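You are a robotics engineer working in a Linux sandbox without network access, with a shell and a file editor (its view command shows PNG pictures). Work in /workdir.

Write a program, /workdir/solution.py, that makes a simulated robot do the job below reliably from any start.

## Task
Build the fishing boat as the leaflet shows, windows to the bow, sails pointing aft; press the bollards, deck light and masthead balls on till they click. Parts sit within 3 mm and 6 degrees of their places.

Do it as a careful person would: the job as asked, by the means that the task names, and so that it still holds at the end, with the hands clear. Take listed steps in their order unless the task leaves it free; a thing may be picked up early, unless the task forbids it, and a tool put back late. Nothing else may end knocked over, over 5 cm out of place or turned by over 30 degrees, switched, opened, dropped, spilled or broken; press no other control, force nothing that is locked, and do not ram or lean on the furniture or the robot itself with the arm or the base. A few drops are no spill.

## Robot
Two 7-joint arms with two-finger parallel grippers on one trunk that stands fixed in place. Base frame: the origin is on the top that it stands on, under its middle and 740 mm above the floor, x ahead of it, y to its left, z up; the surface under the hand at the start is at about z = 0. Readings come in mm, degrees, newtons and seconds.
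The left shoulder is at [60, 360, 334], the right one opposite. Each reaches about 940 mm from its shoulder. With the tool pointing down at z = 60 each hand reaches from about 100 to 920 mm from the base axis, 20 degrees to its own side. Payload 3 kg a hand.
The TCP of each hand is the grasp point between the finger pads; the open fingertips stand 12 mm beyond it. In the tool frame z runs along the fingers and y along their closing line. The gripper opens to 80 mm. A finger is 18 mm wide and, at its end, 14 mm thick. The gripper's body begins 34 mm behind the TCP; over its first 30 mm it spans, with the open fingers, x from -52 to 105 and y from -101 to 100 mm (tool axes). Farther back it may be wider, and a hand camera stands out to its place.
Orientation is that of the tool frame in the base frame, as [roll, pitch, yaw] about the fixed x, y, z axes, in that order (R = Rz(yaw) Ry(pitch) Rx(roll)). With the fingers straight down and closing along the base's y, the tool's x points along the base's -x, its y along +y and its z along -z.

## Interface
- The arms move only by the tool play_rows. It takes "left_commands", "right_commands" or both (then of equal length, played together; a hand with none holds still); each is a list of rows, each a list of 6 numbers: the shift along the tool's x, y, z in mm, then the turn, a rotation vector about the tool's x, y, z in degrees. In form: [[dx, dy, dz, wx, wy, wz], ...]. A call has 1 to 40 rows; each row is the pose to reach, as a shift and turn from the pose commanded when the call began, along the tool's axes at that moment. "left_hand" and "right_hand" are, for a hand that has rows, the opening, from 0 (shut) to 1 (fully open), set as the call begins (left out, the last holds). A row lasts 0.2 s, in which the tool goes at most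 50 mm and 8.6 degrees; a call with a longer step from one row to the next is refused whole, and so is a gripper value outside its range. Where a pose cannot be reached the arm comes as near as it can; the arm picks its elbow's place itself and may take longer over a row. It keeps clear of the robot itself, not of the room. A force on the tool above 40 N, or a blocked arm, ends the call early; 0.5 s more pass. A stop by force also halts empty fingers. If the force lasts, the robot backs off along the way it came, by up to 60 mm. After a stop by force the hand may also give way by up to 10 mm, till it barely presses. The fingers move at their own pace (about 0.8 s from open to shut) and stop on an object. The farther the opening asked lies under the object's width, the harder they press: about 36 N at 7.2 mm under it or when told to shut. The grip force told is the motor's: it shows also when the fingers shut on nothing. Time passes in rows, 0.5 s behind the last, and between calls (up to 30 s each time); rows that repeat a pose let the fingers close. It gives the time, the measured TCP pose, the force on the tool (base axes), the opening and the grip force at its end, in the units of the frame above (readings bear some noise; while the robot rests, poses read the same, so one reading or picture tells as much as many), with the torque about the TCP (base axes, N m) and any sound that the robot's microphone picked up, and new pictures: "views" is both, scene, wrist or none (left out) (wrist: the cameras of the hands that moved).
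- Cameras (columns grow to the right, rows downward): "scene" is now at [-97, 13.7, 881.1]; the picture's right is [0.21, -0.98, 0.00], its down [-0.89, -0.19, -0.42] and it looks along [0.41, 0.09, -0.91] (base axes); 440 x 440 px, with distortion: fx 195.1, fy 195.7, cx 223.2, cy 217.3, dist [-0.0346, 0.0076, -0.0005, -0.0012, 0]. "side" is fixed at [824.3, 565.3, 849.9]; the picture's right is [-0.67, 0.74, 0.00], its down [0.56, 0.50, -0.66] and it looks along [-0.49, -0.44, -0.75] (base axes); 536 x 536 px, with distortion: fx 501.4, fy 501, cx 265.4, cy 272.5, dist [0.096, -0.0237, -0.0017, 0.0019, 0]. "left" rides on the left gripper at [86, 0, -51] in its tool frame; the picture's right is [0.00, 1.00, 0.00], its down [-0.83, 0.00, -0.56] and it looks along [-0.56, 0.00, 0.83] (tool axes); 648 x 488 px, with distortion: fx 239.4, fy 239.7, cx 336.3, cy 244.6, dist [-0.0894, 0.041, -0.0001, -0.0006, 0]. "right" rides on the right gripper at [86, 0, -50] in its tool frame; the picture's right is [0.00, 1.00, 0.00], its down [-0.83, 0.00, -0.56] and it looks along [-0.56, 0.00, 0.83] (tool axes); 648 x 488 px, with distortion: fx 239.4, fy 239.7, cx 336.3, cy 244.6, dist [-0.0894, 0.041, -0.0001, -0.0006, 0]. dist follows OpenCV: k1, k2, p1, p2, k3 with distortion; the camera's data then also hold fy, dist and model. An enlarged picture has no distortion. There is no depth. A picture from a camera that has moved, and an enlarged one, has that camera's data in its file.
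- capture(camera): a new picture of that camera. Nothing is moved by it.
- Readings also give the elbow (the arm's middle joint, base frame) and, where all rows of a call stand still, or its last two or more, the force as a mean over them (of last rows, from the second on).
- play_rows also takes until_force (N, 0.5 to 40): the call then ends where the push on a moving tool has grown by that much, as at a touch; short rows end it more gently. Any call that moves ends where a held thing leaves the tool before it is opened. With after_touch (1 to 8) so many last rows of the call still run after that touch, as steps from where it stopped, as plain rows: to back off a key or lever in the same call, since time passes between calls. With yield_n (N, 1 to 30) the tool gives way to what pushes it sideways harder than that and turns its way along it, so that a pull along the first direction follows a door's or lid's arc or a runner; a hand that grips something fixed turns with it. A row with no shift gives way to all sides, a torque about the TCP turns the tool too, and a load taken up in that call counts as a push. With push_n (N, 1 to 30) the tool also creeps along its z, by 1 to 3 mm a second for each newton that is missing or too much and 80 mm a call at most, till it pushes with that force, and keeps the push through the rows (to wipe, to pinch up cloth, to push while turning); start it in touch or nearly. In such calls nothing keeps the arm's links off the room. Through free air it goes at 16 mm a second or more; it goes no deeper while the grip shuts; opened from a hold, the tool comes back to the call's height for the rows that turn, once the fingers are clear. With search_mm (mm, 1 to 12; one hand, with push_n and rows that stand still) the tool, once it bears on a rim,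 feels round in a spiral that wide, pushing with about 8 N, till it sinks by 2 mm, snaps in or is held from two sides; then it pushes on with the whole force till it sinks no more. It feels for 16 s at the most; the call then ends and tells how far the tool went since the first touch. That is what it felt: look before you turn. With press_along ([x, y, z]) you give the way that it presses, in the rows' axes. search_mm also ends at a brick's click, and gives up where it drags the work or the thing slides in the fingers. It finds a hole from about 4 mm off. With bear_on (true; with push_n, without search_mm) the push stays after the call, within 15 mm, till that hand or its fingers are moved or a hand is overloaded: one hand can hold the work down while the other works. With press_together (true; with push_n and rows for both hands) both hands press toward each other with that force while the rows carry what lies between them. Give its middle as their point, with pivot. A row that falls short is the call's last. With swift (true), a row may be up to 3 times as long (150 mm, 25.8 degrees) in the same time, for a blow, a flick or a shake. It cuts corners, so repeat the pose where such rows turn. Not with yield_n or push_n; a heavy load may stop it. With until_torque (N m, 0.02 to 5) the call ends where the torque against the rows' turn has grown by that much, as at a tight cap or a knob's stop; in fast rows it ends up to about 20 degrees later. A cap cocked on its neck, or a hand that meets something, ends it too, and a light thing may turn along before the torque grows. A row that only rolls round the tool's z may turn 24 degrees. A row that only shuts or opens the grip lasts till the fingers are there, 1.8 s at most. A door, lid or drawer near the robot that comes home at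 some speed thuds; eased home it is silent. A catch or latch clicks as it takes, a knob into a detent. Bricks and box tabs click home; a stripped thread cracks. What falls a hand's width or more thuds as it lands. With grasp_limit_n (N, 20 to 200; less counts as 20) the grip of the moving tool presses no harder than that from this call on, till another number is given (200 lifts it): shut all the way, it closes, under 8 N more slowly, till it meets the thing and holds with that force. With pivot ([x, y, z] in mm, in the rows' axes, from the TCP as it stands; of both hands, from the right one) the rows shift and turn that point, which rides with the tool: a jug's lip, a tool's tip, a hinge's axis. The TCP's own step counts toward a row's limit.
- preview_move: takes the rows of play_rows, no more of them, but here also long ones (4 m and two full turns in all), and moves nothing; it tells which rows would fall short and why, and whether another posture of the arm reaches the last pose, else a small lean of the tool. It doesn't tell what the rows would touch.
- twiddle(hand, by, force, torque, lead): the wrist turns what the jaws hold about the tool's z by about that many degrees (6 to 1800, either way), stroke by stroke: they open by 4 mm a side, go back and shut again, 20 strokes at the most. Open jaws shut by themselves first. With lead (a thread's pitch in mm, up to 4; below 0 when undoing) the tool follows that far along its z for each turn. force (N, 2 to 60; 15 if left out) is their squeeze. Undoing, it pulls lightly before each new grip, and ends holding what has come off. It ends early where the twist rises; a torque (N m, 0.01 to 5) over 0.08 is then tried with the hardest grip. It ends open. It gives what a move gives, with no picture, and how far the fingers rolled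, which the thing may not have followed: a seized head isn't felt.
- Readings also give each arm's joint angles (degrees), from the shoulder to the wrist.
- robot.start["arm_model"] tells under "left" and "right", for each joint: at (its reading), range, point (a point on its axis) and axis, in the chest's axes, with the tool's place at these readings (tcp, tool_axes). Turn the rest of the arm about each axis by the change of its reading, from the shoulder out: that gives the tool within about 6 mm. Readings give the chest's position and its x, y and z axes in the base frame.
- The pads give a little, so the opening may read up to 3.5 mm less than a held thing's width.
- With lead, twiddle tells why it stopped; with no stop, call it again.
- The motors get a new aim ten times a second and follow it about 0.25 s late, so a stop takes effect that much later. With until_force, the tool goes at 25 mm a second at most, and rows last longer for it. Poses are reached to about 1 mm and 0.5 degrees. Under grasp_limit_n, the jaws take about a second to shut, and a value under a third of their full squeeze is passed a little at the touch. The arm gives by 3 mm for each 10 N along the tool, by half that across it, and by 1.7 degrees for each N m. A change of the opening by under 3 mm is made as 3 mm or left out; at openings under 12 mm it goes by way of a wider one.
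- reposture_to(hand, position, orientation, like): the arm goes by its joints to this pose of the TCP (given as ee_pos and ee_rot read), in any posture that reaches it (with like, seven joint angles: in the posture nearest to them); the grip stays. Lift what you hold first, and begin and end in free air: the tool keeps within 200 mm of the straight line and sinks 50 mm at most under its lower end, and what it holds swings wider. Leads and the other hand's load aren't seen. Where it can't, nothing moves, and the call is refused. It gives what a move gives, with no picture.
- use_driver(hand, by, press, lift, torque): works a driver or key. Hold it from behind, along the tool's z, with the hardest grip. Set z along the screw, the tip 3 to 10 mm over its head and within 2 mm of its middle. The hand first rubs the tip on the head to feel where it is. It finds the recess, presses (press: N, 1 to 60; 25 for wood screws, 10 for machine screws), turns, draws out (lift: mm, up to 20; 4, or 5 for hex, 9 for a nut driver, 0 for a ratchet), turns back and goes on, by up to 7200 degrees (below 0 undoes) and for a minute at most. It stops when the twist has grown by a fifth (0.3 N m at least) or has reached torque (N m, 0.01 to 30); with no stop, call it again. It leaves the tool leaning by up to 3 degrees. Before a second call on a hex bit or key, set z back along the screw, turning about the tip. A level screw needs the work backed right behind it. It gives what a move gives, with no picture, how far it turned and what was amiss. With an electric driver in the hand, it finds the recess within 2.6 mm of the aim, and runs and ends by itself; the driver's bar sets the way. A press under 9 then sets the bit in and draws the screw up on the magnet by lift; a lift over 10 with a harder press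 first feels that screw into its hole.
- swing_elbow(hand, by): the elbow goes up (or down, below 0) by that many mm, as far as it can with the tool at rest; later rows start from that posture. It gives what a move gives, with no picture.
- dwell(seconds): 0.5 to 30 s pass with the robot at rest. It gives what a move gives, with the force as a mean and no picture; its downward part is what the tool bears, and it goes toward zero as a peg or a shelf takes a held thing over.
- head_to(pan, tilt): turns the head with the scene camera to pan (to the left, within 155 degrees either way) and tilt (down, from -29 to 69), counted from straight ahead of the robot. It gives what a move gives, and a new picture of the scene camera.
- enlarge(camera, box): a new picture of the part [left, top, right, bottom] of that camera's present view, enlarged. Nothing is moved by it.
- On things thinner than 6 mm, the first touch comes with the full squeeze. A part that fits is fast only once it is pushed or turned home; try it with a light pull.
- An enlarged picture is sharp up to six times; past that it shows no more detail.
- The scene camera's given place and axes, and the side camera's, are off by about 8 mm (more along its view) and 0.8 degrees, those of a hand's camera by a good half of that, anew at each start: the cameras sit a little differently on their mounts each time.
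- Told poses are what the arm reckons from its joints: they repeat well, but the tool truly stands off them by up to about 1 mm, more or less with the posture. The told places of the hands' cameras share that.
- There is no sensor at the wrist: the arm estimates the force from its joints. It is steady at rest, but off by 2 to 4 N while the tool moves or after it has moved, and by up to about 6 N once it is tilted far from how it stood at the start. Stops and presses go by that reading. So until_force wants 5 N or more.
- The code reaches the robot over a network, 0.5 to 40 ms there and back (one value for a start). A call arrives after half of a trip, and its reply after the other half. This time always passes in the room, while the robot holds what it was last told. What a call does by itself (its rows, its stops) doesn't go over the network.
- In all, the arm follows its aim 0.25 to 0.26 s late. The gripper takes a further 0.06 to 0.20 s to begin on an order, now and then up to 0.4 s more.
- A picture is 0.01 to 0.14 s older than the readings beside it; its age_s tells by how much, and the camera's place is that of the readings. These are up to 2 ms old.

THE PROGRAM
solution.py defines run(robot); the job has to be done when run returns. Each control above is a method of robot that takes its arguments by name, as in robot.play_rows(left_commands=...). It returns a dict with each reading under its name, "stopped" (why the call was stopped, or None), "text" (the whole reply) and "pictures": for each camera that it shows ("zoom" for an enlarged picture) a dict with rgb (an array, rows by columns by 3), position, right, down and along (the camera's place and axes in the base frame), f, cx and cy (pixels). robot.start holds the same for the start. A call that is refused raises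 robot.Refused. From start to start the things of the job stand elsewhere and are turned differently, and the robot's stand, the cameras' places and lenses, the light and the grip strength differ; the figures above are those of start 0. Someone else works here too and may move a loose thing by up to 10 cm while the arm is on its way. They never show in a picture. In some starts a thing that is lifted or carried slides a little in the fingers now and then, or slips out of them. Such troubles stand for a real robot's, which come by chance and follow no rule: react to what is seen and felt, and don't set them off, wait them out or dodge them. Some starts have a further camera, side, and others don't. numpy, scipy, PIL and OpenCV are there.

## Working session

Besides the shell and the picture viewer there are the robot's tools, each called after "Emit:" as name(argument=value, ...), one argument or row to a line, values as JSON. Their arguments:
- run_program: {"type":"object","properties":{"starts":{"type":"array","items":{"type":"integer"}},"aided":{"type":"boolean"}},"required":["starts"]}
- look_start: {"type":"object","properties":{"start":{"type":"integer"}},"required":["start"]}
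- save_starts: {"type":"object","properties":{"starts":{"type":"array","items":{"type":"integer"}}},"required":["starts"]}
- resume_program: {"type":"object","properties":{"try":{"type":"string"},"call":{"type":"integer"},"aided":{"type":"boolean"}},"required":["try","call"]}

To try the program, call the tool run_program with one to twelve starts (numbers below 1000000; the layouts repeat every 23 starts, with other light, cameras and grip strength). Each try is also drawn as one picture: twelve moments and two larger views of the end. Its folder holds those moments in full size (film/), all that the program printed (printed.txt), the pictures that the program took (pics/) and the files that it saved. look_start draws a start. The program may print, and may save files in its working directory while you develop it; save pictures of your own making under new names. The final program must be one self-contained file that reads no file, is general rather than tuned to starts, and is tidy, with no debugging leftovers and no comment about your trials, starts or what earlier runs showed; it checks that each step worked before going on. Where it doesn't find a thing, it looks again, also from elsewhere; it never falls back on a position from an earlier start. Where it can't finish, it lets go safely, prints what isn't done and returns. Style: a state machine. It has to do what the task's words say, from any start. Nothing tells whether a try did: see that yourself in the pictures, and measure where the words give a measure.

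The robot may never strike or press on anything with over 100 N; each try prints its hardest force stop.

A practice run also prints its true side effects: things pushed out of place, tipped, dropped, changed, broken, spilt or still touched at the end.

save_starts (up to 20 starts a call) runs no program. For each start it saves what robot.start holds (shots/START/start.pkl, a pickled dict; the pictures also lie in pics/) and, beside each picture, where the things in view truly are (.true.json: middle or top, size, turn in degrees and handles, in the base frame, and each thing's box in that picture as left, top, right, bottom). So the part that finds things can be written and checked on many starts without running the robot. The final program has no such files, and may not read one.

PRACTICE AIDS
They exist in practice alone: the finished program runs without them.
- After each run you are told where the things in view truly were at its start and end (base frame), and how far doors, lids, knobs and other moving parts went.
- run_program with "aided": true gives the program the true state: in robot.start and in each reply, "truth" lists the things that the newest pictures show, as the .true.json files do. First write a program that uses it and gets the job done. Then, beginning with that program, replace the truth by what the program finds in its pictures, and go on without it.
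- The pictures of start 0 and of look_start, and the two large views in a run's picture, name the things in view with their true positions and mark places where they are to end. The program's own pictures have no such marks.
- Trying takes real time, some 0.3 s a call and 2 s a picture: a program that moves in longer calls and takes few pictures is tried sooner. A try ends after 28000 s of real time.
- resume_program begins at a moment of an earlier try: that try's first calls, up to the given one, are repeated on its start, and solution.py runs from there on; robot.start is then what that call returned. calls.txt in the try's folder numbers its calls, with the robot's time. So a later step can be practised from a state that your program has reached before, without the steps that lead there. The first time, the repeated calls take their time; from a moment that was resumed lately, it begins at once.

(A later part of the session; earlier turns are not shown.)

View /workdir/v/a.png

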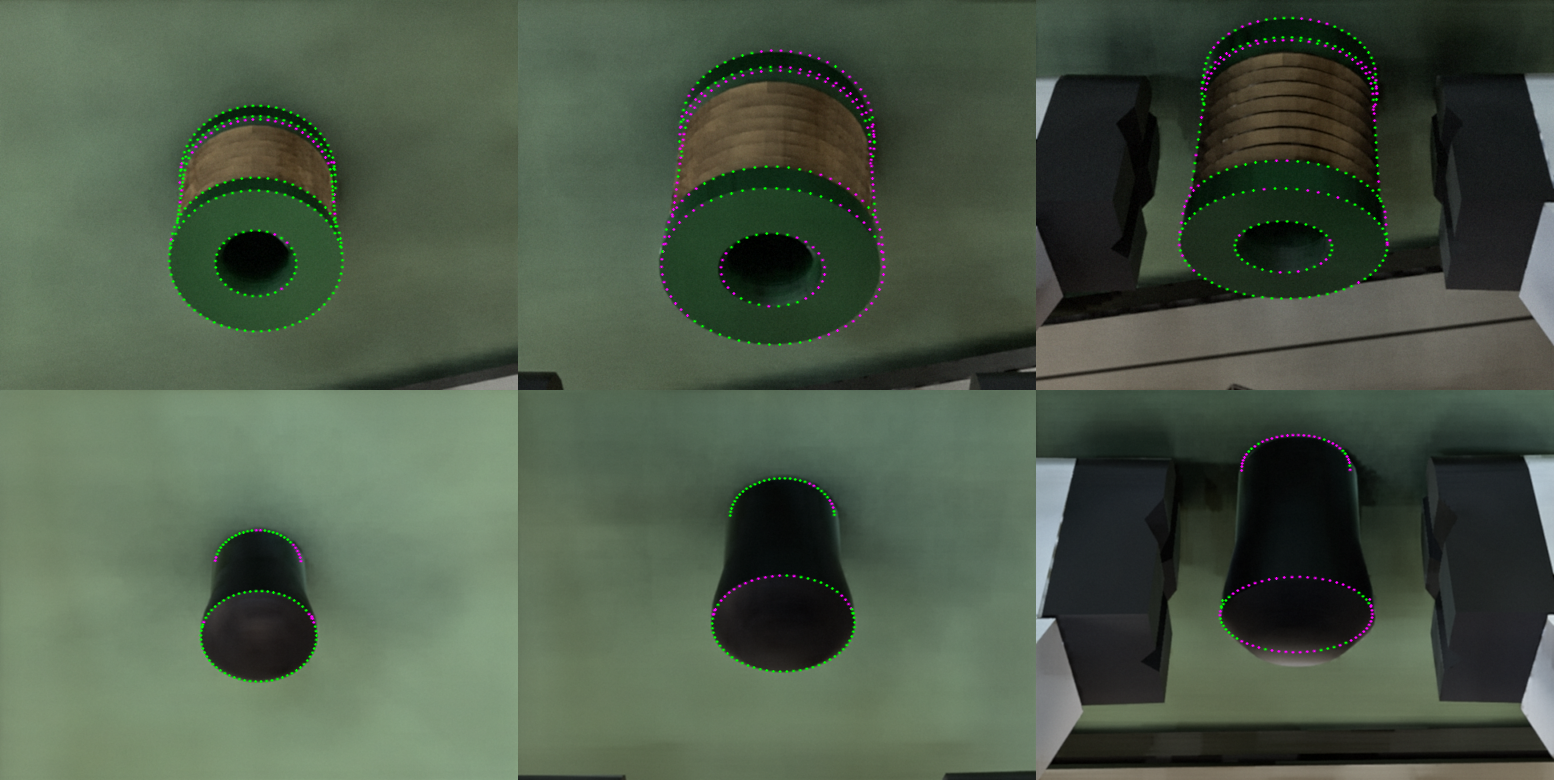

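```bash
cd /workdir && cp -r src bak/src_2 && python3 - <<'E'
import re
def sub(f,a,b,n=1):
    s=open(f).read(); assert a in s,(f,a); open(f,'w').write(s.replace(a,b) if n==0 else s.replace(a,b,n))
sub('src/d_kit.py','''Shape([lathe([(6.1, 0), (6.2, 8), (7.5, 16), (0.5, 18)])], step=0.6), ("black",),
''','''Shape([lathe([(6, 0), (6, 8)]), lathe([(6, 8), (7.5, 16), (4.5, 18)])], step=0.6), ("black",),
''')
sub('src/h_hand.py','pixels = whole.project(point + radius * np.r_[np.eye(3), -np.eye(3)])','pixels = whole.project(point + max(radius, NARROWEST_VIEW) * np.r_[np.eye(3), -np.eye(3)])')
sub('src/h_hand.py','''

class Blocked(Exception):
    """A move could not be planned, was refused, or did not arrive."""
''','''
NARROWEST_VIEW = 45.0       # the radius that an enlarged picture covers at least


class Trouble(Exception):
    """Something did not go as planned."""


class Blocked(Trouble):
    """A move could not be planned, was refused, or did not arrive."""
''')
sub('src/h_hand.py','''        self.note(robot.start)
''','''        self.held_width = 0.0           # the opening just after it was gripped
        self.clicked = False            # whether a click was heard since
        self.way_out = None             # while the fingers are among things: the pose to go straight back to
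        self.note(robot.start)
''')
sub('src/h_hand.py','''        self.reply = reply
''','''        self.force = np.array(reply[f"{self.name}_ft_force"], float)
        self.clicked |= any(word in str(reply.get("heard")) for word in ("snap", "click"))
''')
sub('src/h_hand.py','''        return reply

    def stand''','''        if self.load and self.opening < self.held_width - 3.5:
            raise Slipped(self)
        return reply

    def stand''')
sub('src/h_hand.py','''

class Hand:''','''

class Slipped(Trouble):
    """The held part has left the fingers."""

    def __init__(self, hand):
        super().__init__(f"a part slipped out of the {hand.name} hand")
        self.hand = hand


class Hand:''')
sub('src/h_hand.py','''        self.load, self.grip = part, inverse(held)
''','''        self.load, self.grip, self.held_width, self.clicked = part, inverse(held), self.opening, False
''')
sub('src/h_hand.py','''    def look(self''','''    def withdraw(self):
        """Goes straight back out from among things."""
        goal, self.way_out = self.way_out, None
        return goal is None or self.glide(goal, 14)

    def press(self, force, travel):
        """Pushes down by small steps till it hears a click, reaches that force or has sunk that far.

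        It gives way to the sideways force that comes from the arm's bending. Returns the greatest force.
        """
        start, at_rest, greatest = self.pose, self.force, 0.0
        for _ in range(20):
            push = self.force - at_rest
            greatest = max(greatest, push[2])
            if self.clicked or greatest > force or start[2, 3] - self.pose[2, 3] > travel:
                break
            shift = [*(0.15 * push[:2]), -1.4]
            self.play([[*(shift @ self.pose[:3, :3]), 0.0, 0.0, 0.0]])
        ease = 0.4 * max(self.force[2] - at_rest[2], 0) * UP
        self.play([[*(ease @ self.pose[:3, :3]), 0.0, 0.0, 0.0]])
        return greatest

    def look(self''')

# planner
s=open('src/g_plan.py').read()
s=s.replace("TILTS = (0, 15, -15, 28, -28, 40, -40, 50, -50, 62, -62, 75, -75, 90, -90, 105)","TILTS = (0, *(way * tilt for tilt in (15, 28, 40, 50, 62, 75, 90, 105, 120, 135, 150) for way in (1, -1)), 180)")
s=s[:s.index("@dataclass\nclass Transfer")]+'''@dataclass
class Targets:
    """Poses in which a part may be let go, with their costs and the heights of the ways down to them."""

    poses: np.ndarray
    costs: np.ndarray
    heights: np.ndarray
    aside: bool = False     # they are on the table, not on the boat


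@dataclass
class Transfer:
    """How to take a part from where it is to a target. `grip` is the tool's pose in the part's axes."""

    part: Thing
    targets: Targets
    cost: float
    grip: np.ndarray
    width: float
    pick: Reach
    place: Reach
    idle: np.ndarray


'''+s[s.index("def likenesses"):]
s=s[:s.index("    def placing")]+'''    def seats(self, step):
        """The targets on the boat for a step."""
        turns_ = likenesses(step.kind)
        early = np.repeat(np.array(step.early, float), len(turns_))
        poses = np.tile(self.world.hull.pose @ frame(step.seat) @ turns_, (len(step.early), 1, 1))
        return Targets(moved(poses, early[:, None] * UP), early / 12, step.slide + HOVER - early)

    def free_spots(self, part, bare):
        """The targets on the table, out of the bare points, that leave the most room to take the part again."""
        world = self.world
        bare = bare[world.on_table(bare, 90) & (bare[:, 0] > 120)]
        away = np.linalg.norm(bare[:, :2] - part.pose[:2, 3], axis=1)
        low = world.clearance(bare + 10 * UP, part.shape.radius + 50, [part]) - part.shape.radius
        worth = low + 0.5 * world.clearance(bare + 100 * UP, 150, [part]) - away / 30
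        for arm in world.arms:
            worth -= np.maximum(np.abs(np.linalg.norm((bare - arm.shoulder)[:, :2], axis=1) - 500) - 200, 0) / 8
        worth[(low < 12) | (away < 30)] = -np.inf
        rests = [rest @ turn for rest, _ in part.kind.rests if lean_of(rest) < 135
                 for turn in (np.eye(4), frame(yaw=180))[:1 + (lean_of(rest) > 45 and part.kind.period < 360)]]
        poses, costs, most = [], [], worth.max(initial=-np.inf)
        while np.isfinite(worth).any() and len(costs) < 4 * 12 * len(rests):
            spot = bare[worth.argmax()]
            for rest, yaw in itertools.product(rests, range(0, 360, 30)):
                poses.append(frame(spot, yaw) @ rest)
                costs.append((most - worth.max()) / 5 + lean_of(rest) / 8)
            worth[np.linalg.norm(bare - spot, axis=1) < 110] = -np.inf
        return Targets(np.reshape(poses, (-1, 4, 4)), np.array(costs), np.full(len(costs), 40.0), aside=True)

    def placing(self, arm, part, grip, width, targets, idle=None, near=None, limit=np.inf):
        """The best reach that puts the gripped part on one of the targets."""
        poses = targets.poses @ grip
        costs = np.where((slant(poses) > 95) | (np.abs(poses[:, 2, 1]) > 0.3), np.inf, targets.costs)
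        return self.reach(arm, poses, costs, [targets.heights[:, None] * UP, -APPROACH * poses[:, :3, 2]],
                          width + RELEASE_PLAY, [part], idle, near, limit)

    def lift(self, part):
        """How far straight up the part has to go before it is free."""
        return min(part.shape.high[2] + 5, 75.0) if part.parent else 35.0

    def transfer(self, part, targets):
        """The cheapest way to bring the part to one of the targets, or None."""
        best = None
        options = self.grips(part.kind, part.pose)
        rests = {arm: self.rests(self.world.other(arm))[::3] for arm in self.world.arms}
        for choice, (cost, grip, width, tools), arm in itertools.product(range(4), options, self.world.arms):
            if choice >= len(rests[arm]) or (choice and best and best.cost < 16):
                continue
            idle = rests[arm][choice]
            base = cost + 2 * choice + self.parking(arm, idle)
            spare = (best.cost if best else np.inf) - base
            if spare < 1.5:
                continue
            pick = self.reach(arm, tools, np.zeros(len(tools)), [-APPROACH * tools[:, :3, 2], self.lift(part) * UP],
                              width + PICK_PLAY, [part], idle, limit=spare)
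            place = pick and self.placing(arm, part, grip, width, targets, idle, pick.posture, spare - pick.cost)
            if place and pick.cost + place.cost < spare:
                best = Transfer(part, targets, base + pick.cost + place.cost, grip, width, pick, place, idle)
        return best

    def prod(self, arm, part, idle):
        """A reach that puts the shut fingertips on top of a part."""
        top = carry(part.pose, part.shape.high * UP)
        options = grid([0.0, 10.0, -10.0], np.arange(0.0, 360, 15))
        poses = np.array([tool_pose(top, yaw, tilt) @ frame([0, 0, -FINGERTIP]) for tilt, yaw in options])
        return self.reach(arm, moved(poses, 3 * UP), np.abs(options[:, 0]) / 4, [APPROACH * UP], 0, [part], idle)
'''
open('src/g_plan.py','w').write(s)
sub('src/f_world.py','''    def room(self, centres''','''    def clearance(self, points, reach, skip=()):
        """The distance from each point to the nearest thing, up to the reach."""
        reach = np.full(len(points), float(reach))
        return np.min([reach, *(thing.shape.distance(carry(inverse(thing.pose), points), reach)
                                for thing in self.things(skip))], 0)

    def room(self, centres''')
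E
cat > src/j_builder.py <<'E'

# ---------------------------------------------------------------- the job

MID_LOOK = 35.0         # an empty hand takes a second look this far from its grip
LAST_LOOK = 3.0         # a held part gets a last look this high over its peg
FIRM_PRESS = 29.0       # N, more than any part needs to click
MISHAPS = 10            # allowed for one step


class State(enum.Enum):
    LOOK_ROUND = enum.auto()
    CALIBRATE = enum.auto()
    SEARCH = enum.auto()
    PLAN = enum.auto()
    APPROACH = enum.auto()
    TAKE = enum.auto()
    CARRY = enum.auto()
    SET_ASIDE = enum.auto()
    SET_ON = enum.auto()
    PRESS = enum.auto()
    LET_GO = enum.auto()
    PUSH_HOME = enum.auto()
    CHECK = enum.auto()
    RECOVER = enum.auto()
    FINISH = enum.auto()
    DONE = enum.auto()


class Builder:
    """The state machine. Each state is a method that returns the next state."""

    def __init__(self, robot):
        self.world = World(robot.start)
        self.hands = {arm: Hand(robot, self.world, arm) for arm in self.world.arms}
        self.planner = Planner(self.world)
        self.scout = Scout(robot, self.world)
        self.scout.measure_table(self.scout.head_view(robot.start["pictures"]["scene"]), 250)
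        self.uncalibrated = list(self.hands.values())
        self.todo = list(STEPS)
        self.mishaps = 0            # in the present step
        self.trouble = None         # the latest of them
        self.hints = []             # where lost parts may well be: (point, how far round it)
        self.overview = None        # the head's picture of the table
        self.transfer = None        # the plan for the part in work
        self.hand = None            # the hand that carries it out
        self.views = []             # close views of the part before it is gripped
        self.seat = None            # where the part is to end, as last measured

    def run(self, state=State.LOOK_ROUND):
        while state is not State.DONE:
            try:
                state = getattr(self, state.name.lower())()
            except Trouble as trouble:
                self.trouble = trouble
                self.mishaps += 1
                state = State.RECOVER if self.mishaps < MISHAPS + 3 else State.DONE

    @property
    def step(self):
        return self.todo[0]

    @property
    def part(self):
        return self.transfer.part

    def park(self, hand, posture=None):
        for rest in self.planner.rests(hand.arm) if posture is None else [posture]:
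            if self.world.arm_room(hand.arm, rest, hand.arm.spheres, [hand.load])[0] > 0:
                return hand.travel(rest)
        raise Blocked(f"no place to park the {hand.name} arm")

    def go(self, reach, idle):
        """Parks the other arm and travels to the reach, which is not tried again if that fails."""
        try:
            self.park(self.hands[self.world.other(reach.arm)], idle)
            self.hands[reach.arm].travel(reach.posture)
        except Blocked:
            self.planner.refuse(reach)
            raise
        return self.hands[reach.arm]

    def go_best(self, find_reach, hands=None):
        """Sends the hand with the cheapest reach there; returns that hand, or None if neither has a reach."""
        options = []
        for hand in hands or [hand for hand in self.hands.values() if not hand.load]:
            for idle in self.planner.rests(self.world.other(hand.arm))[::3]:
                reach = find_reach(hand.arm, idle)
                if reach:
                    options.append((reach.cost + self.planner.parking(hand.arm, idle), reach, idle))
                    break
        return self.go(*min(options, key=lambda option: option[0])[1:]) if options else None

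    def go_and_look(self, point, distance, hands=None, **how):
        return self.go_best(lambda arm, idle: self.planner.viewpoint(arm, point, distance, idle=idle, **how), hands)

    def look_round(self):
        """With the arms out of the way, the head finds the hull, the rack and the leaflet."""
        for hand in self.hands.values():
            self.park(hand)
        self.overview = self.scout.head_zoom()
        if not self.scout.find_furniture(self.overview):
            raise Trouble("the hull, the rack or the leaflet is not to be seen")
        self.scout.measure_table(self.overview, 250)
        self.world.unknown = min(self.world.unknown, 110.0)
        return State.CALIBRATE if self.uncalibrated else State.SEARCH

    def calibrate(self):
        """One hand learns how its camera sits, from three views of the hull."""
        hand, hull = self.uncalibrated[0], self.world.hull.pose
        middle = carry(hull, DECK * UP)
        hull_views, finger_views = [], []
        for side in ((-1, 0), (0.4, -hand.arm.side), (0.4, hand.arm.side)):
            if self.go_and_look(middle, 240, [hand], slants=(20, 10), side=side, skip=[self.world.hull]):
                hull_views.append(self.scout.wide(hand))
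                finger_views.append(hand.look(hand.pose[:3, 3], 62))
        hull = calibrate(hand, hull, hull_views, finger_views) if len(hull_views) > 1 else None
        if hull is None:
            raise Trouble(f"the {hand.name} camera's pictures of the hull don't agree")
        if len(self.uncalibrated) == len(self.hands):
            self.scout.realign(self.overview, hull)
        self.uncalibrated.remove(hand)
        self.scout.scan(hand)
        if self.uncalibrated:
            return State.CALIBRATE
        self.scout.note_bare(self.overview)
        return State.SEARCH

    def search(self):
        """Looks at one more piece of the table, till every part has been found."""
        if all(part.pose is not None for part in self.world.parts.values()):
            if self.world.unknown:
                self.scout.map_clutter()
            self.hints = []
            return State.PLAN
        spots = [(point, 25.0) for point, radius in self.scout.spots(self.overview) if radius < 65 and not self.hints]
        target = self.scout.next_target([*self.hints, *spots, (self.world.hull.pose[:3, 3], 300.0)])
        if target is None:
            self.scout.start_over()
            raise Trouble("a part is nowhere to be seen")
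        hand = self.go_and_look(target, 350)
        if hand and not self.scout.scan(hand):
            return State.LOOK_ROUND
        return State.SEARCH

    def miss(self, part, point, reach):
        """Notes that a part has to be looked for round a point."""
        part.local = part.parent = None
        self.hints.append((point, reach))
        self.scout.start_over()
        return State.SEARCH

    def ways_on(self):
        """The moves that bring the step on, the best first: the part to its seat, to a better place, a neighbour off."""
        part, bare = self.world.parts[self.step], self.scout.cells[self.scout.bare]
        yield part, self.planner.seats(self.step)
        for other in sorted({part, *self.scout.loose()}, key=lambda other: gap(other.pose, part.pose)):
            if gap(other.pose, part.pose) < 150:
                yield other, self.planner.free_spots(other, bare)

    def plan(self):
        if not self.todo:
            return State.FINISH
        if self.hand and self.hand.load:
            return State.CARRY
        for part, targets in self.ways_on():
            transfer = self.planner.transfer(part, targets)
            if transfer:
                self.transfer, self.hand = transfer, self.hands[transfer.pick.arm]
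                return State.APPROACH
        raise Trouble(f"no way to bring the {self.step.name} to its place")

    def approach(self):
        """Goes to where the part is expected, and makes sure that it still lies there."""
        hand, part, transfer = self.hand, self.part, self.transfer
        planned, expected = transfer.pick.pose @ inverse(transfer.grip), part.pose[:3, 3]
        self.go(transfer.pick, transfer.idle)
        if not self.scout.scan(hand):
            return State.LOOK_ROUND
        if part.pose is not None and gap(part.pose, planned) > 15:
            return State.SEARCH
        view = part.pose is not None and self.scout.find_again(hand, part)
        if not view:
            return self.miss(part, expected, 100.0)
        found = aligned(part.kind, part.pose, planned)
        tool = (found @ transfer.grip)[None]
        cost = self.planner.hand_costs(hand.arm, tool, [-APPROACH * tool[:, :3, 2]], transfer.width + PICK_PLAY, [part])
        if gap(found, planned) > 6 or np.linalg.norm(spin_of(inverse(planned) @ found)) > 8 or np.isinf(cost[0]):
            return State.SEARCH
        part.put(found, part.parent)
        self.views = [view]
        return State.TAKE

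    def take(self):
        """Goes round the part in two stages, measuring it at each, then grips and lifts it."""
        hand, part, transfer = self.hand, self.part, self.transfer
        pose, lift, seated = part.pose, self.planner.lift(part), part.parent is not None
        hand.way_out = hand.pose
        for back, guard in ((MID_LOOK, {}), (0.0, {"until_force": 10})):
            goal = pose @ transfer.grip @ frame([0, 0, -back])
            if not hand.glide(goal, 12 if back else 5, transfer.width + PICK_PLAY, **guard):
                self.planner.refuse(transfer.pick)
                raise Blocked("the fingers didn't get round the part")
            self.views.append(self.scout.close_view(hand, part))
            pose, share = self.scout.triangulate(self.views, part, pose)
            if share < 0.25:
                raise Trouble("the part is not where it was")
        if not hand.grasp(part, pose, transfer.width):
            hand.release(transfer.width + PICK_PLAY)
            raise Trouble("the grip missed the part")
        hand.way_out = None
        if not hand.glide(shifted(hand.pose, lift * UP), 10, **({"until_force": 12} if seated else {})):
            raise Blocked("the part didn't come free")
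        return State.CARRY

    def grip_changed(self):
        change = inverse(self.transfer.grip) @ self.hand.grip
        return gap(change, np.eye(4)) > 2.5 or np.linalg.norm(spin_of(change)) > 3

    def replan_place(self, choices):
        """Finds a new way to put the part down, as it now sits in the fingers."""
        hand, transfer = self.hand, self.transfer
        for targets in choices:
            place = self.planner.placing(hand.arm, self.part, hand.grip, transfer.width, targets, transfer.idle)
            if place:
                transfer.targets, transfer.place, transfer.grip = targets, place, hand.grip
                return
        raise Trouble("no way to put the part down")

    def carry(self):
        """Brings the held part over its target, and measures both."""
        hand, transfer = self.hand, self.transfer
        if transfer.place is None:
            choices = [self.planner.free_spots(self.part, self.scout.cells[self.scout.bare])]
            if self.part is self.world.parts[self.step] and not transfer.targets.aside:
                choices.insert(0, self.planner.seats(self.step))
            self.replan_place(choices)
        place, transfer.place = transfer.place, None
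        self.go(place, transfer.idle)
        wide = self.scout.wide(hand)
        if self.scout.track(wide, self.world.hull) is False:
            return State.LOOK_ROUND
        self.scout.measure_grip(hand, self.scout.close_view(hand, self.part))
        if self.grip_changed():
            return State.CARRY
        transfer.place = place
        if transfer.targets.aside:
            return State.SET_ASIDE
        self.seat = self.scout.measure_seat(hand, self.step, wide)
        return State.SET_ON

    def set_aside(self):
        """Lowers the part on to the table, to take it anew from there."""
        hand, part, transfer = self.hand, self.part, self.transfer
        rest = transfer.targets.poses[transfer.place.index]
        hand.way_out = hand.pose
        hand.glide(shifted(rest, 6 * UP) @ hand.grip, 5, until_force=8)
        hand.glide(shifted(rest, 0.3 * UP) @ hand.grip, 1.5, until_force=6)
        if gap(part.pose, rest) > 4:
            raise Trouble("something lies where the part was to be set down")
        hand.release(transfer.width + RELEASE_PLAY)
        part.put(rest)
        hand.way_out = hand.pose @ frame([0, 0, -APPROACH])
        hand.withdraw()
        self.mishaps += 1
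        return State.PLAN

    def seated_tool(self, height):
        """The tool's pose with the held part that high over its seat."""
        return shifted(aligned(self.part.kind, self.seat, self.part.pose), height * UP) @ self.hand.grip

    def height(self):
        """How high the held part is over its seat."""
        return self.part.pose[2, 3] - self.seat[2, 3]

    def set_on(self):
        """Lowers the part on to its peg, feeling for resistance."""
        hand, step, transfer = self.hand, self.step, self.transfer
        hand.way_out = hand.pose
        for _ in range(3):
            hand.glide(self.seated_tool(step.slide + LAST_LOOK), 8)
            self.scout.measure_grip(hand, self.scout.close_view(hand, self.part))
            if gap(hand.pose, self.seated_tool(self.height())) < 0.7:
                break
        end = step.slide + HOVER - transfer.targets.heights[transfer.place.index] + (1.5 if step.kind.clicks else 0.6)
        for height, pace in ((max(step.slide - 5, end), 1.5), (end, 4)):
            hand.glide(self.seated_tool(height), pace, until_force=7)
            if self.height() > height + 1.5:
                raise Trouble(f"the {step.name} sticks {self.height():.1f} mm above its seat")
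        return State.PRESS if step.kind.clicks else State.LET_GO

    def press(self):
        """Presses the held part on, as far as the grip can bear."""
        self.hand.press(FIRM_PRESS, self.height() + 1.2)
        return State.LET_GO

    def let_go(self):
        hand = self.hand
        hand.release(self.transfer.width + RELEASE_PLAY)
        self.part.put(aligned(self.part.kind, self.seat, self.world.hull.pose), self.world.hull)
        hand.way_out = hand.pose @ frame([0, 0, -APPROACH])
        hand.withdraw()
        return State.PUSH_HOME if self.step.kind.clicks and not hand.clicked else State.CHECK

    def push_home(self):
        """Presses the part on with the shut fingertips."""
        self.hand.play([[0.0] * 6], 0)
        hand = self.go_best(lambda arm, idle: self.planner.prod(arm, self.part, idle))
        if hand is None:
            raise Trouble(f"no way to press on the {self.step.name}")
        hand.way_out, hand.clicked = hand.pose, False
        top = carry(self.part.pose, self.part.shape.high * UP)
        tip = carry(hand.pose, FINGERTIP * UP)
        hand.glide(shifted(hand.pose, top - tip + 2.5 * UP), 5, 0, until_force=7)
        hand.press(FIRM_PRESS, 6)
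        hand.withdraw()
        self.hand = hand
        return State.CHECK

    def check(self):
        """Looks whether the part sits in its place."""
        self.scout.measure_fitted(self.hand, self.step)
        self.todo.pop(0)
        self.mishaps = 0
        self.planner = Planner(self.world)
        return State.PLAN

    def recover(self):
        """Gets the hands into free air, and picks the job up from what is known."""
        print(f"trouble: {self.trouble}")
        if isinstance(self.trouble, Slipped):
            hand = self.trouble.hand
            self.scout.tumbled.add(hand.load.kind)
            self.miss(hand.load, hand.pose[:3, 3], 80.0)
            hand.load = None
        for hand in self.hands.values():
            hand.withdraw()
        if self.mishaps > MISHAPS:
            return State.FINISH
        if self.transfer:
            self.transfer.place = None
        return State.LOOK_ROUND if self.uncalibrated else State.SEARCH

    def finish(self):
        for hand in self.hands.values():
            self.park(hand)
        return State.DONE


def run(robot):
    Builder(robot).run()
E
python3 - <<'E'
def sub(f,a,b,n=1):
    s=open(f).read(); assert a in s,(f,a); open(f,'w').write(s.replace(a,b) if n==0 else s.replace(a,b,n))
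sub('/workdir/src/i_scout.py','''    def map_clutter''','''    def start_over(self):
        """Forgets where it has looked."""
        self.searched[:] = False
        self.strangers = []

    def map_clutter''')
sub('/workdir/src/i_scout.py','''        view.screens = [(shape, pose) for shape, pose in view.screens]
''','')
sub('/workdir/dev/tail.py','except Blocked as e','except Trouble as e')
sub('/workdir/dev/tail.py',"g=r.grip; return f'{r.pick.arm.name}","g=r.grip; return f'{\"ASIDE \"+kname(r.part.kind)+\" \" if r.targets.aside else \"\"}{r.pick.arm.name}")
sub('/workdir/dev/tail.py',"head=L(b.scout.head_correction),","head=L(b.scout.head_correction),bare=np.packbits(b.scout.bare).tobytes().hex(),")
sub('/workdir/dev/tail.py',"b.uncalibrated=[]\n","b.uncalibrated=[]; b.scout.bare=np.unpackbits(np.frombuffer(bytes.fromhex(d['bare']),np.uint8))[:len(b.scout.bare)]>0; b.overview=b.scout.head_view(robot.start['pictures']['scene']) if 'scene' in robot.start['pictures'] else None\n")
s=open('/workdir/dev/p2.py').read()
s=s.replace("T=b.planner.transfer(b.part,b.lift(),b.targets()) if not only or only in b.step.name else None","""part=W.parts[b.step]; T=None
        if not only or only in b.step.name:
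            for p,tg in b.ways_on():
                T=b.planner.transfer(p,tg)
                if T: part=p; break
        lift=b.planner.lift(part)""").replace("b.lift()","lift").replace("b.part.put(W.hull.pose@frame(b.step.seat),W.hull); b.todo.pop(0)","""if T and T.targets.aside and tries<4: part.put(T.targets.poses[T.place.index]); tries+=1; continue
        tries=0; W.parts[b.step].put(W.hull.pose@frame(b.step.seat),W.hull); b.todo.pop(0)""").replace("b.part","part").replace("    while b.todo:","    tries=0; b.scout.bare[:]=True\n    while b.todo:")
s=s.replace("            _print(n,b.step","            if VERB or not T or T.targets.aside or 'NOR' in msg or T.cost>16 or dt>8: _print(n,b.step")
open('/workdir/dev/p2.py','w').write(s)
E
(python3 dev/p2.py 10_0 10_1 10_2 10_3 10_4 10_6 10_7 > /tmp/a.txt 2>&1 &  python3 dev/p2.py 11_19 11_13 11_16 10_8 10_9 10_10 10_11 > /tmp/b.txt 2>&1; wait); cat /tmp/a.txt /tmp/b.txt | cut -c1-190
```

```text
10_0 teal fish load ASIDE teal fish load left cost 8.0 (pick 3.1 place 1.0) w32 grip [-0.  -7.  22.9] tilt 15 slant 15/15 10.7s 1 1 2 0.3s
10_0 red side lamp  ASIDE green side lamp left cost 3.5 (pick 2.3 place 0.7) w13 grip [ 0.   0.  14.5] tilt 0 slant 0/0 1.8s 1 2 2 1.1s
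10_0 red side lamp  NONE 1.5s 
10_2 mast collar    NONE 4.5s 
10_3 deckhouse      NONE 5.1s 
10_3 deck light     NONE 1.2s 
10_3 white sail     right cost 16.3 (pick 4.5 place 3.9) w16 grip [ 3.1  0.  74.6] tilt 50 slant 50/50 2.8s 1 1 1 0.1s
10_4 wheelhouse     left cost 12.4 (pick 7.8 place 3.8) w46 grip [ 0.  0. 26.] tilt 0 slant 0/0 8.2s 1 NOROUTE NOROUTE 9.2s
10_4 deck light     ASIDE deck light right cost 29.3 (pick 10.5 place 13.6) w16 grip [-7.5 -0.  10. ] tilt 105 slant 15/15 2.2s 1 1 2 0.2s
10_6 cabin roof     left cost 16.0 (pick 5.5 place 4.8) w58 grip [-8.   0.  13.6] tilt 0 slant 0/0 2.3s 1 NOROUTE 2 5.4s
10_6 deck light     ASIDE deck light left cost 19.8 (pick 2.5 place 11.8) w16 grip [-7.5 -0.  10. ] tilt 105 slant 15/15 9.1s 1 1 1 0.1s
10_7 starboard boll ASIDE red side lamp right cost 5.9 (pick 4.8 place 0.6) w13 grip [ 0.   0.  14.5] tilt 0 slant 0/0 12.0s 1 2 3 0.3s
10_7 starboard boll NONE 11.0s 
10_7 wheelhouse     NONE 10.7s 
10_7 deck light     ASIDE fore masthead ball left cost 1.6 (pick 0.4 place 0.5) w15 grip [ 0.  0. 14.] tilt 0 slant 0/0 2.2s 1 1 1 0.1s
10_7 deck light     NONE 1.6s 
11_19 deckhouse      ASIDE fore masthead ball right cost 6.1 (pick 4.3 place 1.1) w15 grip [ 0.  0. 14.] tilt 0 slant 0/0 6.2s 1 2 3 0.2s
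11_19 deckhouse      NONE 5.3s 
11_19 deck light     ASIDE deck light left cost 21.5 (pick 3.9 place 11.6) w16 grip [ 7.5  0.  10. ] tilt 105 slant 15/15 5.3s 1 1 2 0.1s
11_19 red side lamp  left cost 6.1 (pick 3.3 place 2.2) w13 grip [ 0.   0.  14.5] tilt 0 slant 0/0 0.4s 1 NOROUTE 3 4.8s
11_13 cabin roof     ASIDE cabin roof right cost 4.7 (pick 1.5 place 0.1) w46 grip [ 0.  -8.  13.6] tilt 0 slant 0/0 1.7s 1 1 1 0.0s
11_13 aft masthead b NONE 3.7s 
11_16 mast collar    NONE 3.0s 
11_16 aft masthead b right cost 5.0 (pick 4.0 place 0.2) w15 grip [ 0.  0. 14.] tilt 0 slant 0/0 0.3s 1 2 NOROUTE 1.4s
10_8 teal fish load ASIDE teal fish load left cost 8.4 (pick 3.7 place 0.7) w32 grip [ 0.   1.  25.9] tilt 15 slant 15/15 6.0s 1 1 3 0.3s
10_8 wheelhouse     left cost 14.1 (pick 7.1 place 1.5) w46 grip [ 9.9  0.  25.5] tilt 28 slant 28/28 5.8s 1 NOROUTE NOROUTE 9.3s
10_8 mast collar    NONE 2.3s 
10_9 cabin roof     ASIDE cabin roof left cost 6.8 (pick 2.1 place 0.3) w46 grip [ 0.  -8.  13.6] tilt 0 slant 0/0 1.9s 1 1 1 0.1s
10_9 mast collar    left cost 19.0 (pick 6.4 place 5.4) w19 grip [ 3.1  0.  16.2] tilt 50 slant 50/50 3.0s 1 3 2 1.1s
10_10 cabin roof     NONE 1.7s 
10_10 green side lam NONE 4.1s 
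10_11 deck light     ASIDE deck light left cost 20.4 (pick 2.7 place 11.8) w16 grip [ 7.5 -0.  10. ] tilt 105 slant 15/15 10.4s 1 1 2 0.1s
10_11 white sail     left cost 16.0 (pick 5.6 place 3.8) w16 grip [ 2.6  0.  69.1] tilt 40 slant 40/40 2.9s 1 2 4 1.8s
```

```bash
cd /workdir && ls && wc -l src/*.py dev/*.py && cat build.py && cat src/head.py src/a_geometry.py src/b_shapes.py
```

```text
bak
build.py
dev
mont.py
pics
runs
shots
solution.py
src
start0
v
    74 src/a_geometry.py
   147 src/b_shapes.py
   246 src/c_vision.py
   146 src/d_kit.py
   158 src/e_arm.py
   183 src/f_world.py
   256 src/g_plan.py
   168 src/h_hand.py
    21 src/head.py
   414 src/i_scout.py
   350 src/j_builder.py
  2295 dev/_all.py
    35 dev/c1.py
    28 dev/c2.py
    11 dev/c3.py
    42 dev/cal0.py
    11 dev/cl.py
    16 dev/dry.py
    21 dev/g_fing.py
    16 dev/g_hull.py
    21 dev/g_out.py
    27 dev/g_parts.py
    20 dev/g_parts2.py
    40 dev/geo.py
    34 dev/lib.py
    23 dev/off.py
     1 dev/opt.py
    37 dev/p1.py
    45 dev/p2.py
    12 dev/r1.py
    15 dev/r2.py
    10 dev/r3.py
    14 dev/r4.py
    42 dev/replay.py
    30 dev/t1.py
    22 dev/t2.py
    10 dev/t3.py
    44 dev/t4.py
    12 dev/t5.py
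    17 dev/t6.py
     5 dev/t7.py
    12 dev/t8.py
    14 dev/t_table.py
   123 dev/tail.py
    30 dev/x1.py
    32 dev/x2.py
    23 dev/x3.py
    40 dev/x4.py
    85 dev/x_lib.py
  5478 total
import glob,sys
src=[ '/workdir/src/head.py']+sorted(glob.glob('/workdir/src/[a-z]_*.py'))
def text(extra=()): return '\n'.join(open(f).read().rstrip('\n')+'\n' for f in src+list(extra))
if __name__=='__main__':
    open('/workdir/solution.py','w').write(text(sys.argv[1:]))
"""Builds the toy fishing boat with two arms.

Every part is a small solid model. The hand cameras find the parts by colour, and measure them by fitting the
models' edges to the pictures. A planner picks hand, grip and postures that keep clear of everything seen. A state
machine (Builder) takes the parts in the leaflet's order and checks each one before it goes on.
Units: mm, degrees, newtons. Poses are 4x4 matrices in the robot's base frame.
"""

import enum
import functools
import itertools
import math
from dataclasses import dataclass, field

import cv2
import numpy as np
from scipy import ndimage
from scipy.optimize import least_squares
from scipy.sparse.csgraph import dijkstra
from scipy.spatial import cKDTree
from scipy.spatial.transform import Rotation
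# ---------------------------------------------------------------- geometry

UP = np.array([0.0, 0.0, 1.0])


def frame(xyz=(0, 0, 0), yaw=0.0, rotation=None):
    """A 4x4 pose from a position and a yaw in degrees, or a rotation matrix."""
    pose = np.eye(4)
    c, s = math.cos(math.radians(yaw)), math.sin(math.radians(yaw))
    pose[:3, :3] = [[c, -s, 0], [s, c, 0], [0, 0, 1]] if rotation is None else rotation
    pose[:3, 3] = xyz
    return pose


def spin(degrees):
    """The rotation matrix of a rotation vector."""
    return Rotation.from_rotvec(degrees, degrees=True).as_matrix()


def spin_of(rotation):
    """The rotation vector of a rotation matrix or pose."""
    return Rotation.from_matrix(rotation[:3, :3]).as_rotvec(degrees=True)


def nudge(six):
    """The pose made of a shift and a rotation vector."""
    return frame(six[:3], rotation=spin(six[3:6]))


def shifted(pose, by):
    """The pose moved along the base axes."""
    return frame(by) @ pose


def inverse(pose):
    return frame(-pose[:3, 3] @ pose[:3, :3], rotation=pose[:3, :3].T)


def carry(pose, points):
    """Points taken from a pose's own axes into its parent's."""
    return np.asarray(points, float) @ pose[:3, :3].T + pose[:3, 3]


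def unit(vectors):
    vectors = np.asarray(vectors, float)
    return vectors / np.maximum(np.linalg.norm(vectors, axis=-1, keepdims=True), 1e-9)


def wrap(degrees, period=360.0):
    return (degrees + period / 2) % period - period / 2


def yaw_of(pose):
    return math.degrees(math.atan2(pose[1, 0], pose[0, 0]))


def lean_of(pose):
    """The angle between a pose's z axis and the vertical."""
    return math.degrees(math.acos(np.clip(pose[2, 2], -1, 1)))


def gap(a, b):
    """The distance between the origins of two poses."""
    return float(np.linalg.norm(a[:3, 3] - b[:3, 3]))


def grid(*axes):
    return np.stack(np.meshgrid(*axes, indexing="ij"), -1).reshape(-1, len(axes))


def span(reach, step):
    """Values from -reach to reach that include zero."""
    count = int(math.ceil(reach / step - 1e-9))
    return np.arange(-count, count + 1) * float(step)

# ---------------------------------------------------------------- solid models


def circle(radius, z, x=0.0, y=0.0, count=32):
    angle = np.arange(count) * 2 * math.pi / count
    return np.c_[x + radius * np.cos(angle), y + radius * np.sin(angle), np.full(count, float(z))]


def rectangle(length, width, z, x=0.0, y=0.0):
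    return np.array([[x + a * length / 2, y + b * width / 2, z] for a, b in ((1, 1), (-1, 1), (-1, -1), (1, -1))])


def lathe(profile, x=0.0, y=0.0):
    """A convex solid of revolution, as a stack of rings, from (radius, z) pairs."""
    return np.array([circle(radius, z, x, y) for radius, z in profile])


def block(length, width, bottom, top, x=0.0, y=0.0):
    return np.array([rectangle(length, width, bottom, x, y), rectangle(length, width, top, x, y)])


def prism(polygon, bottom, top):
    """An upright solid over a convex polygon of (x, y) corners."""
    return np.array([[[x, y, z] for x, y in polygon] for z in (bottom, top)], float)


def plate(polygon, near, far):
    """A solid between two values of y, over a convex polygon of (x, z) corners."""
    return prism(polygon, near, far)[..., [0, 2, 1]]


class Shape:
    """Convex solids, each a stack of rings, and closed lines (marks) drawn on them.

    Cameras look for the edges of the solids and for the marks; `plain` solids only hide things and take up room.
    """

    def __init__(self, solids=(), marks=(), plain=(), step=1.0, grain=2.5):
        self.solids = [*solids, *plain]
        self.grain = grain
        self.corners = np.concatenate([rings.reshape(-1, 3) for rings in self.solids])
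        self.low, self.high = self.corners.min(0), self.corners.max(0)
        self.middle, self.radius = (self.low + self.high) / 2, np.linalg.norm(self.high - self.low) / 2
        self.planes = []
        edges = [self._add_solid(rings) for rings in self.solids][:len(solids)]
        edges += [(line, np.roll(line, -1, 0), 0 * line, 0 * line) for line in marks]
        if edges:
            start, end, face_a, face_b = (np.concatenate(column) for column in zip(*edges))
            count = self.samples(np.linalg.norm(end - start, axis=1), step)
            edge = np.repeat(np.arange(len(start)), count)
            along = np.concatenate([(np.arange(n) + 0.5) / n for n in count])
            self.points = start[edge] + along[:, None] * (end - start)[edge]
            self.tangents = unit(end - start)[edge]
            self.face_a, self.face_b = face_a[edge], face_b[edge]
            self.crease = np.sum(self.face_a * self.face_b, 1) < math.cos(math.radians(40))

    @staticmethod
    def samples(lengths, step):
        return np.maximum(1, np.round(lengths / step)).astype(int)

    def _add_solid(self, rings):
        """Notes the solid's bounding planes; returns its edges, with the normals of the two faces at each."""
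        ahead = np.roll(rings, -1, 1)
        middle = rings.mean((0, 1))
        sides = unit(np.cross(ahead[1:] - rings[:-1], rings[1:] - ahead[:-1]))
        sides *= np.sign(np.sum(sides * (rings[1:] - middle), -1, keepdims=True))
        cap = unit(np.cross(rings[0] - rings[0].mean(0), ahead[0] - rings[0].mean(0)).sum(0))
        cap = np.tile(cap * np.sign(cap @ (rings[-1, 0] - rings[0, 0])), (1, rings.shape[1], 1))
        normals = np.concatenate([sides.reshape(-1, 3), -cap[0, :1], cap[0, :1]])
        corners = rings.reshape(-1, 3)
        radius = np.linalg.norm(corners - middle, axis=1).max()
        self.planes.append((normals, (corners @ normals.T).max(0), middle, radius))
        faces = np.concatenate([-cap, sides, cap])
        pairs = ((rings, rings[:-1]), (ahead, rings[1:]), (faces[:-1], np.roll(sides, 1, 1)), (faces[1:], sides))
        return [np.concatenate([a.reshape(-1, 3), b.reshape(-1, 3)]) for a, b in pairs]

    def outline(self, eye):
        """Indices of the edge points that are a rim or a crease from this eye (in the shape's axes)."""
        rays = eye - self.points
        a, b = np.sum(rays * self.face_a, 1), np.sum(rays * self.face_b, 1)
        return np.flatnonzero((a * b < 0) | (self.crease & (a >= 0) & (b >= 0)))

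    def hides(self, eye, points, margin=-0.15):
        """Which points lie behind or inside the shape, grown by the margin."""
        hidden = np.zeros(len(points), bool)
        rays = eye - points
        directions = unit(rays)
        for normals, offsets, middle, radius in self.planes:
            along = directions @ (eye - middle)
            near = np.flatnonzero((np.sum((eye - middle) ** 2) - along ** 2 < (radius + abs(margin)) ** 2) & ~hidden)
            if len(near):
                rate = rays[near] @ normals.T
                rate[np.abs(rate) < 1e-9] = 1e-9
                reach = (offsets + margin - points[near] @ normals.T) / rate
                enters = np.where(rate < 0, reach, 0).max(1).clip(0)
                hidden[near] = enters < np.where(rate > 0, reach, 1).min(1)
        return hidden

    def surface(self, spacing):
        """Points about that far apart on all faces."""
        found = []
        for rings in self.solids:
            ends = [np.tile(ring.mean(0), (1, len(ring), 1)) for ring in rings[[0, -1]]]
            stack = np.concatenate([ends[0], rings, ends[1]])
            for a, b in itertools.pairwise(stack):
                strips = np.linspace(a, b, 2 + int(np.linalg.norm(a - b, axis=1).max() / spacing))
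                ahead = np.roll(strips, -1, 1)
                found.append(np.linspace(strips, ahead, 2 + int(np.abs(strips - ahead).max() / spacing)).reshape(-1, 3))
        found = np.concatenate(found)
        return found[np.unique(np.round(found / (0.7 * spacing)), axis=0, return_index=True)[1]]

    def _tree(self):
        return cKDTree(self.surface(self.grain))

    def distance(self, points, reach):
        """From each point to the surface; infinite where that is beyond the point's reach."""
        out = np.full(len(points), np.inf)
        near = np.sum(np.maximum(np.abs(points - self.middle) - (self.high - self.middle), 0) ** 2, 1) < reach ** 2
        if near.any():
            out[near] = self._tree.query(points[near], distance_upper_bound=reach[near].max())[0]
        return out


@dataclass
class Beads:
    """Spheres that stand in for an arm where it hides things."""

    centres: np.ndarray
    radii: np.ndarray

    def hides(self, eye, points, margin=0.0):
        to, radii = self.centres - eye, self.radii + 2 + margin
        outside = np.linalg.norm(to, axis=1) > radii
        to, radii = to[outside], radii[outside]
        along = np.clip(unit(points - eye) @ to.T, 0, np.linalg.norm(points - eye, axis=1)[:, None])
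        return np.any(np.sum(to ** 2, 1) - along ** 2 < radii ** 2, 1)


def screened(eye, points, screens, margin=0.0):
    """Which points the screens, given as (shape, pose), hide from the eye."""
    hidden = np.zeros(len(points), bool)
    for shape, pose in screens:
        into = inverse(pose)
        hidden[~hidden] = shape.hides(carry(into, eye), carry(into, points[~hidden]), margin)
    return hidden
```

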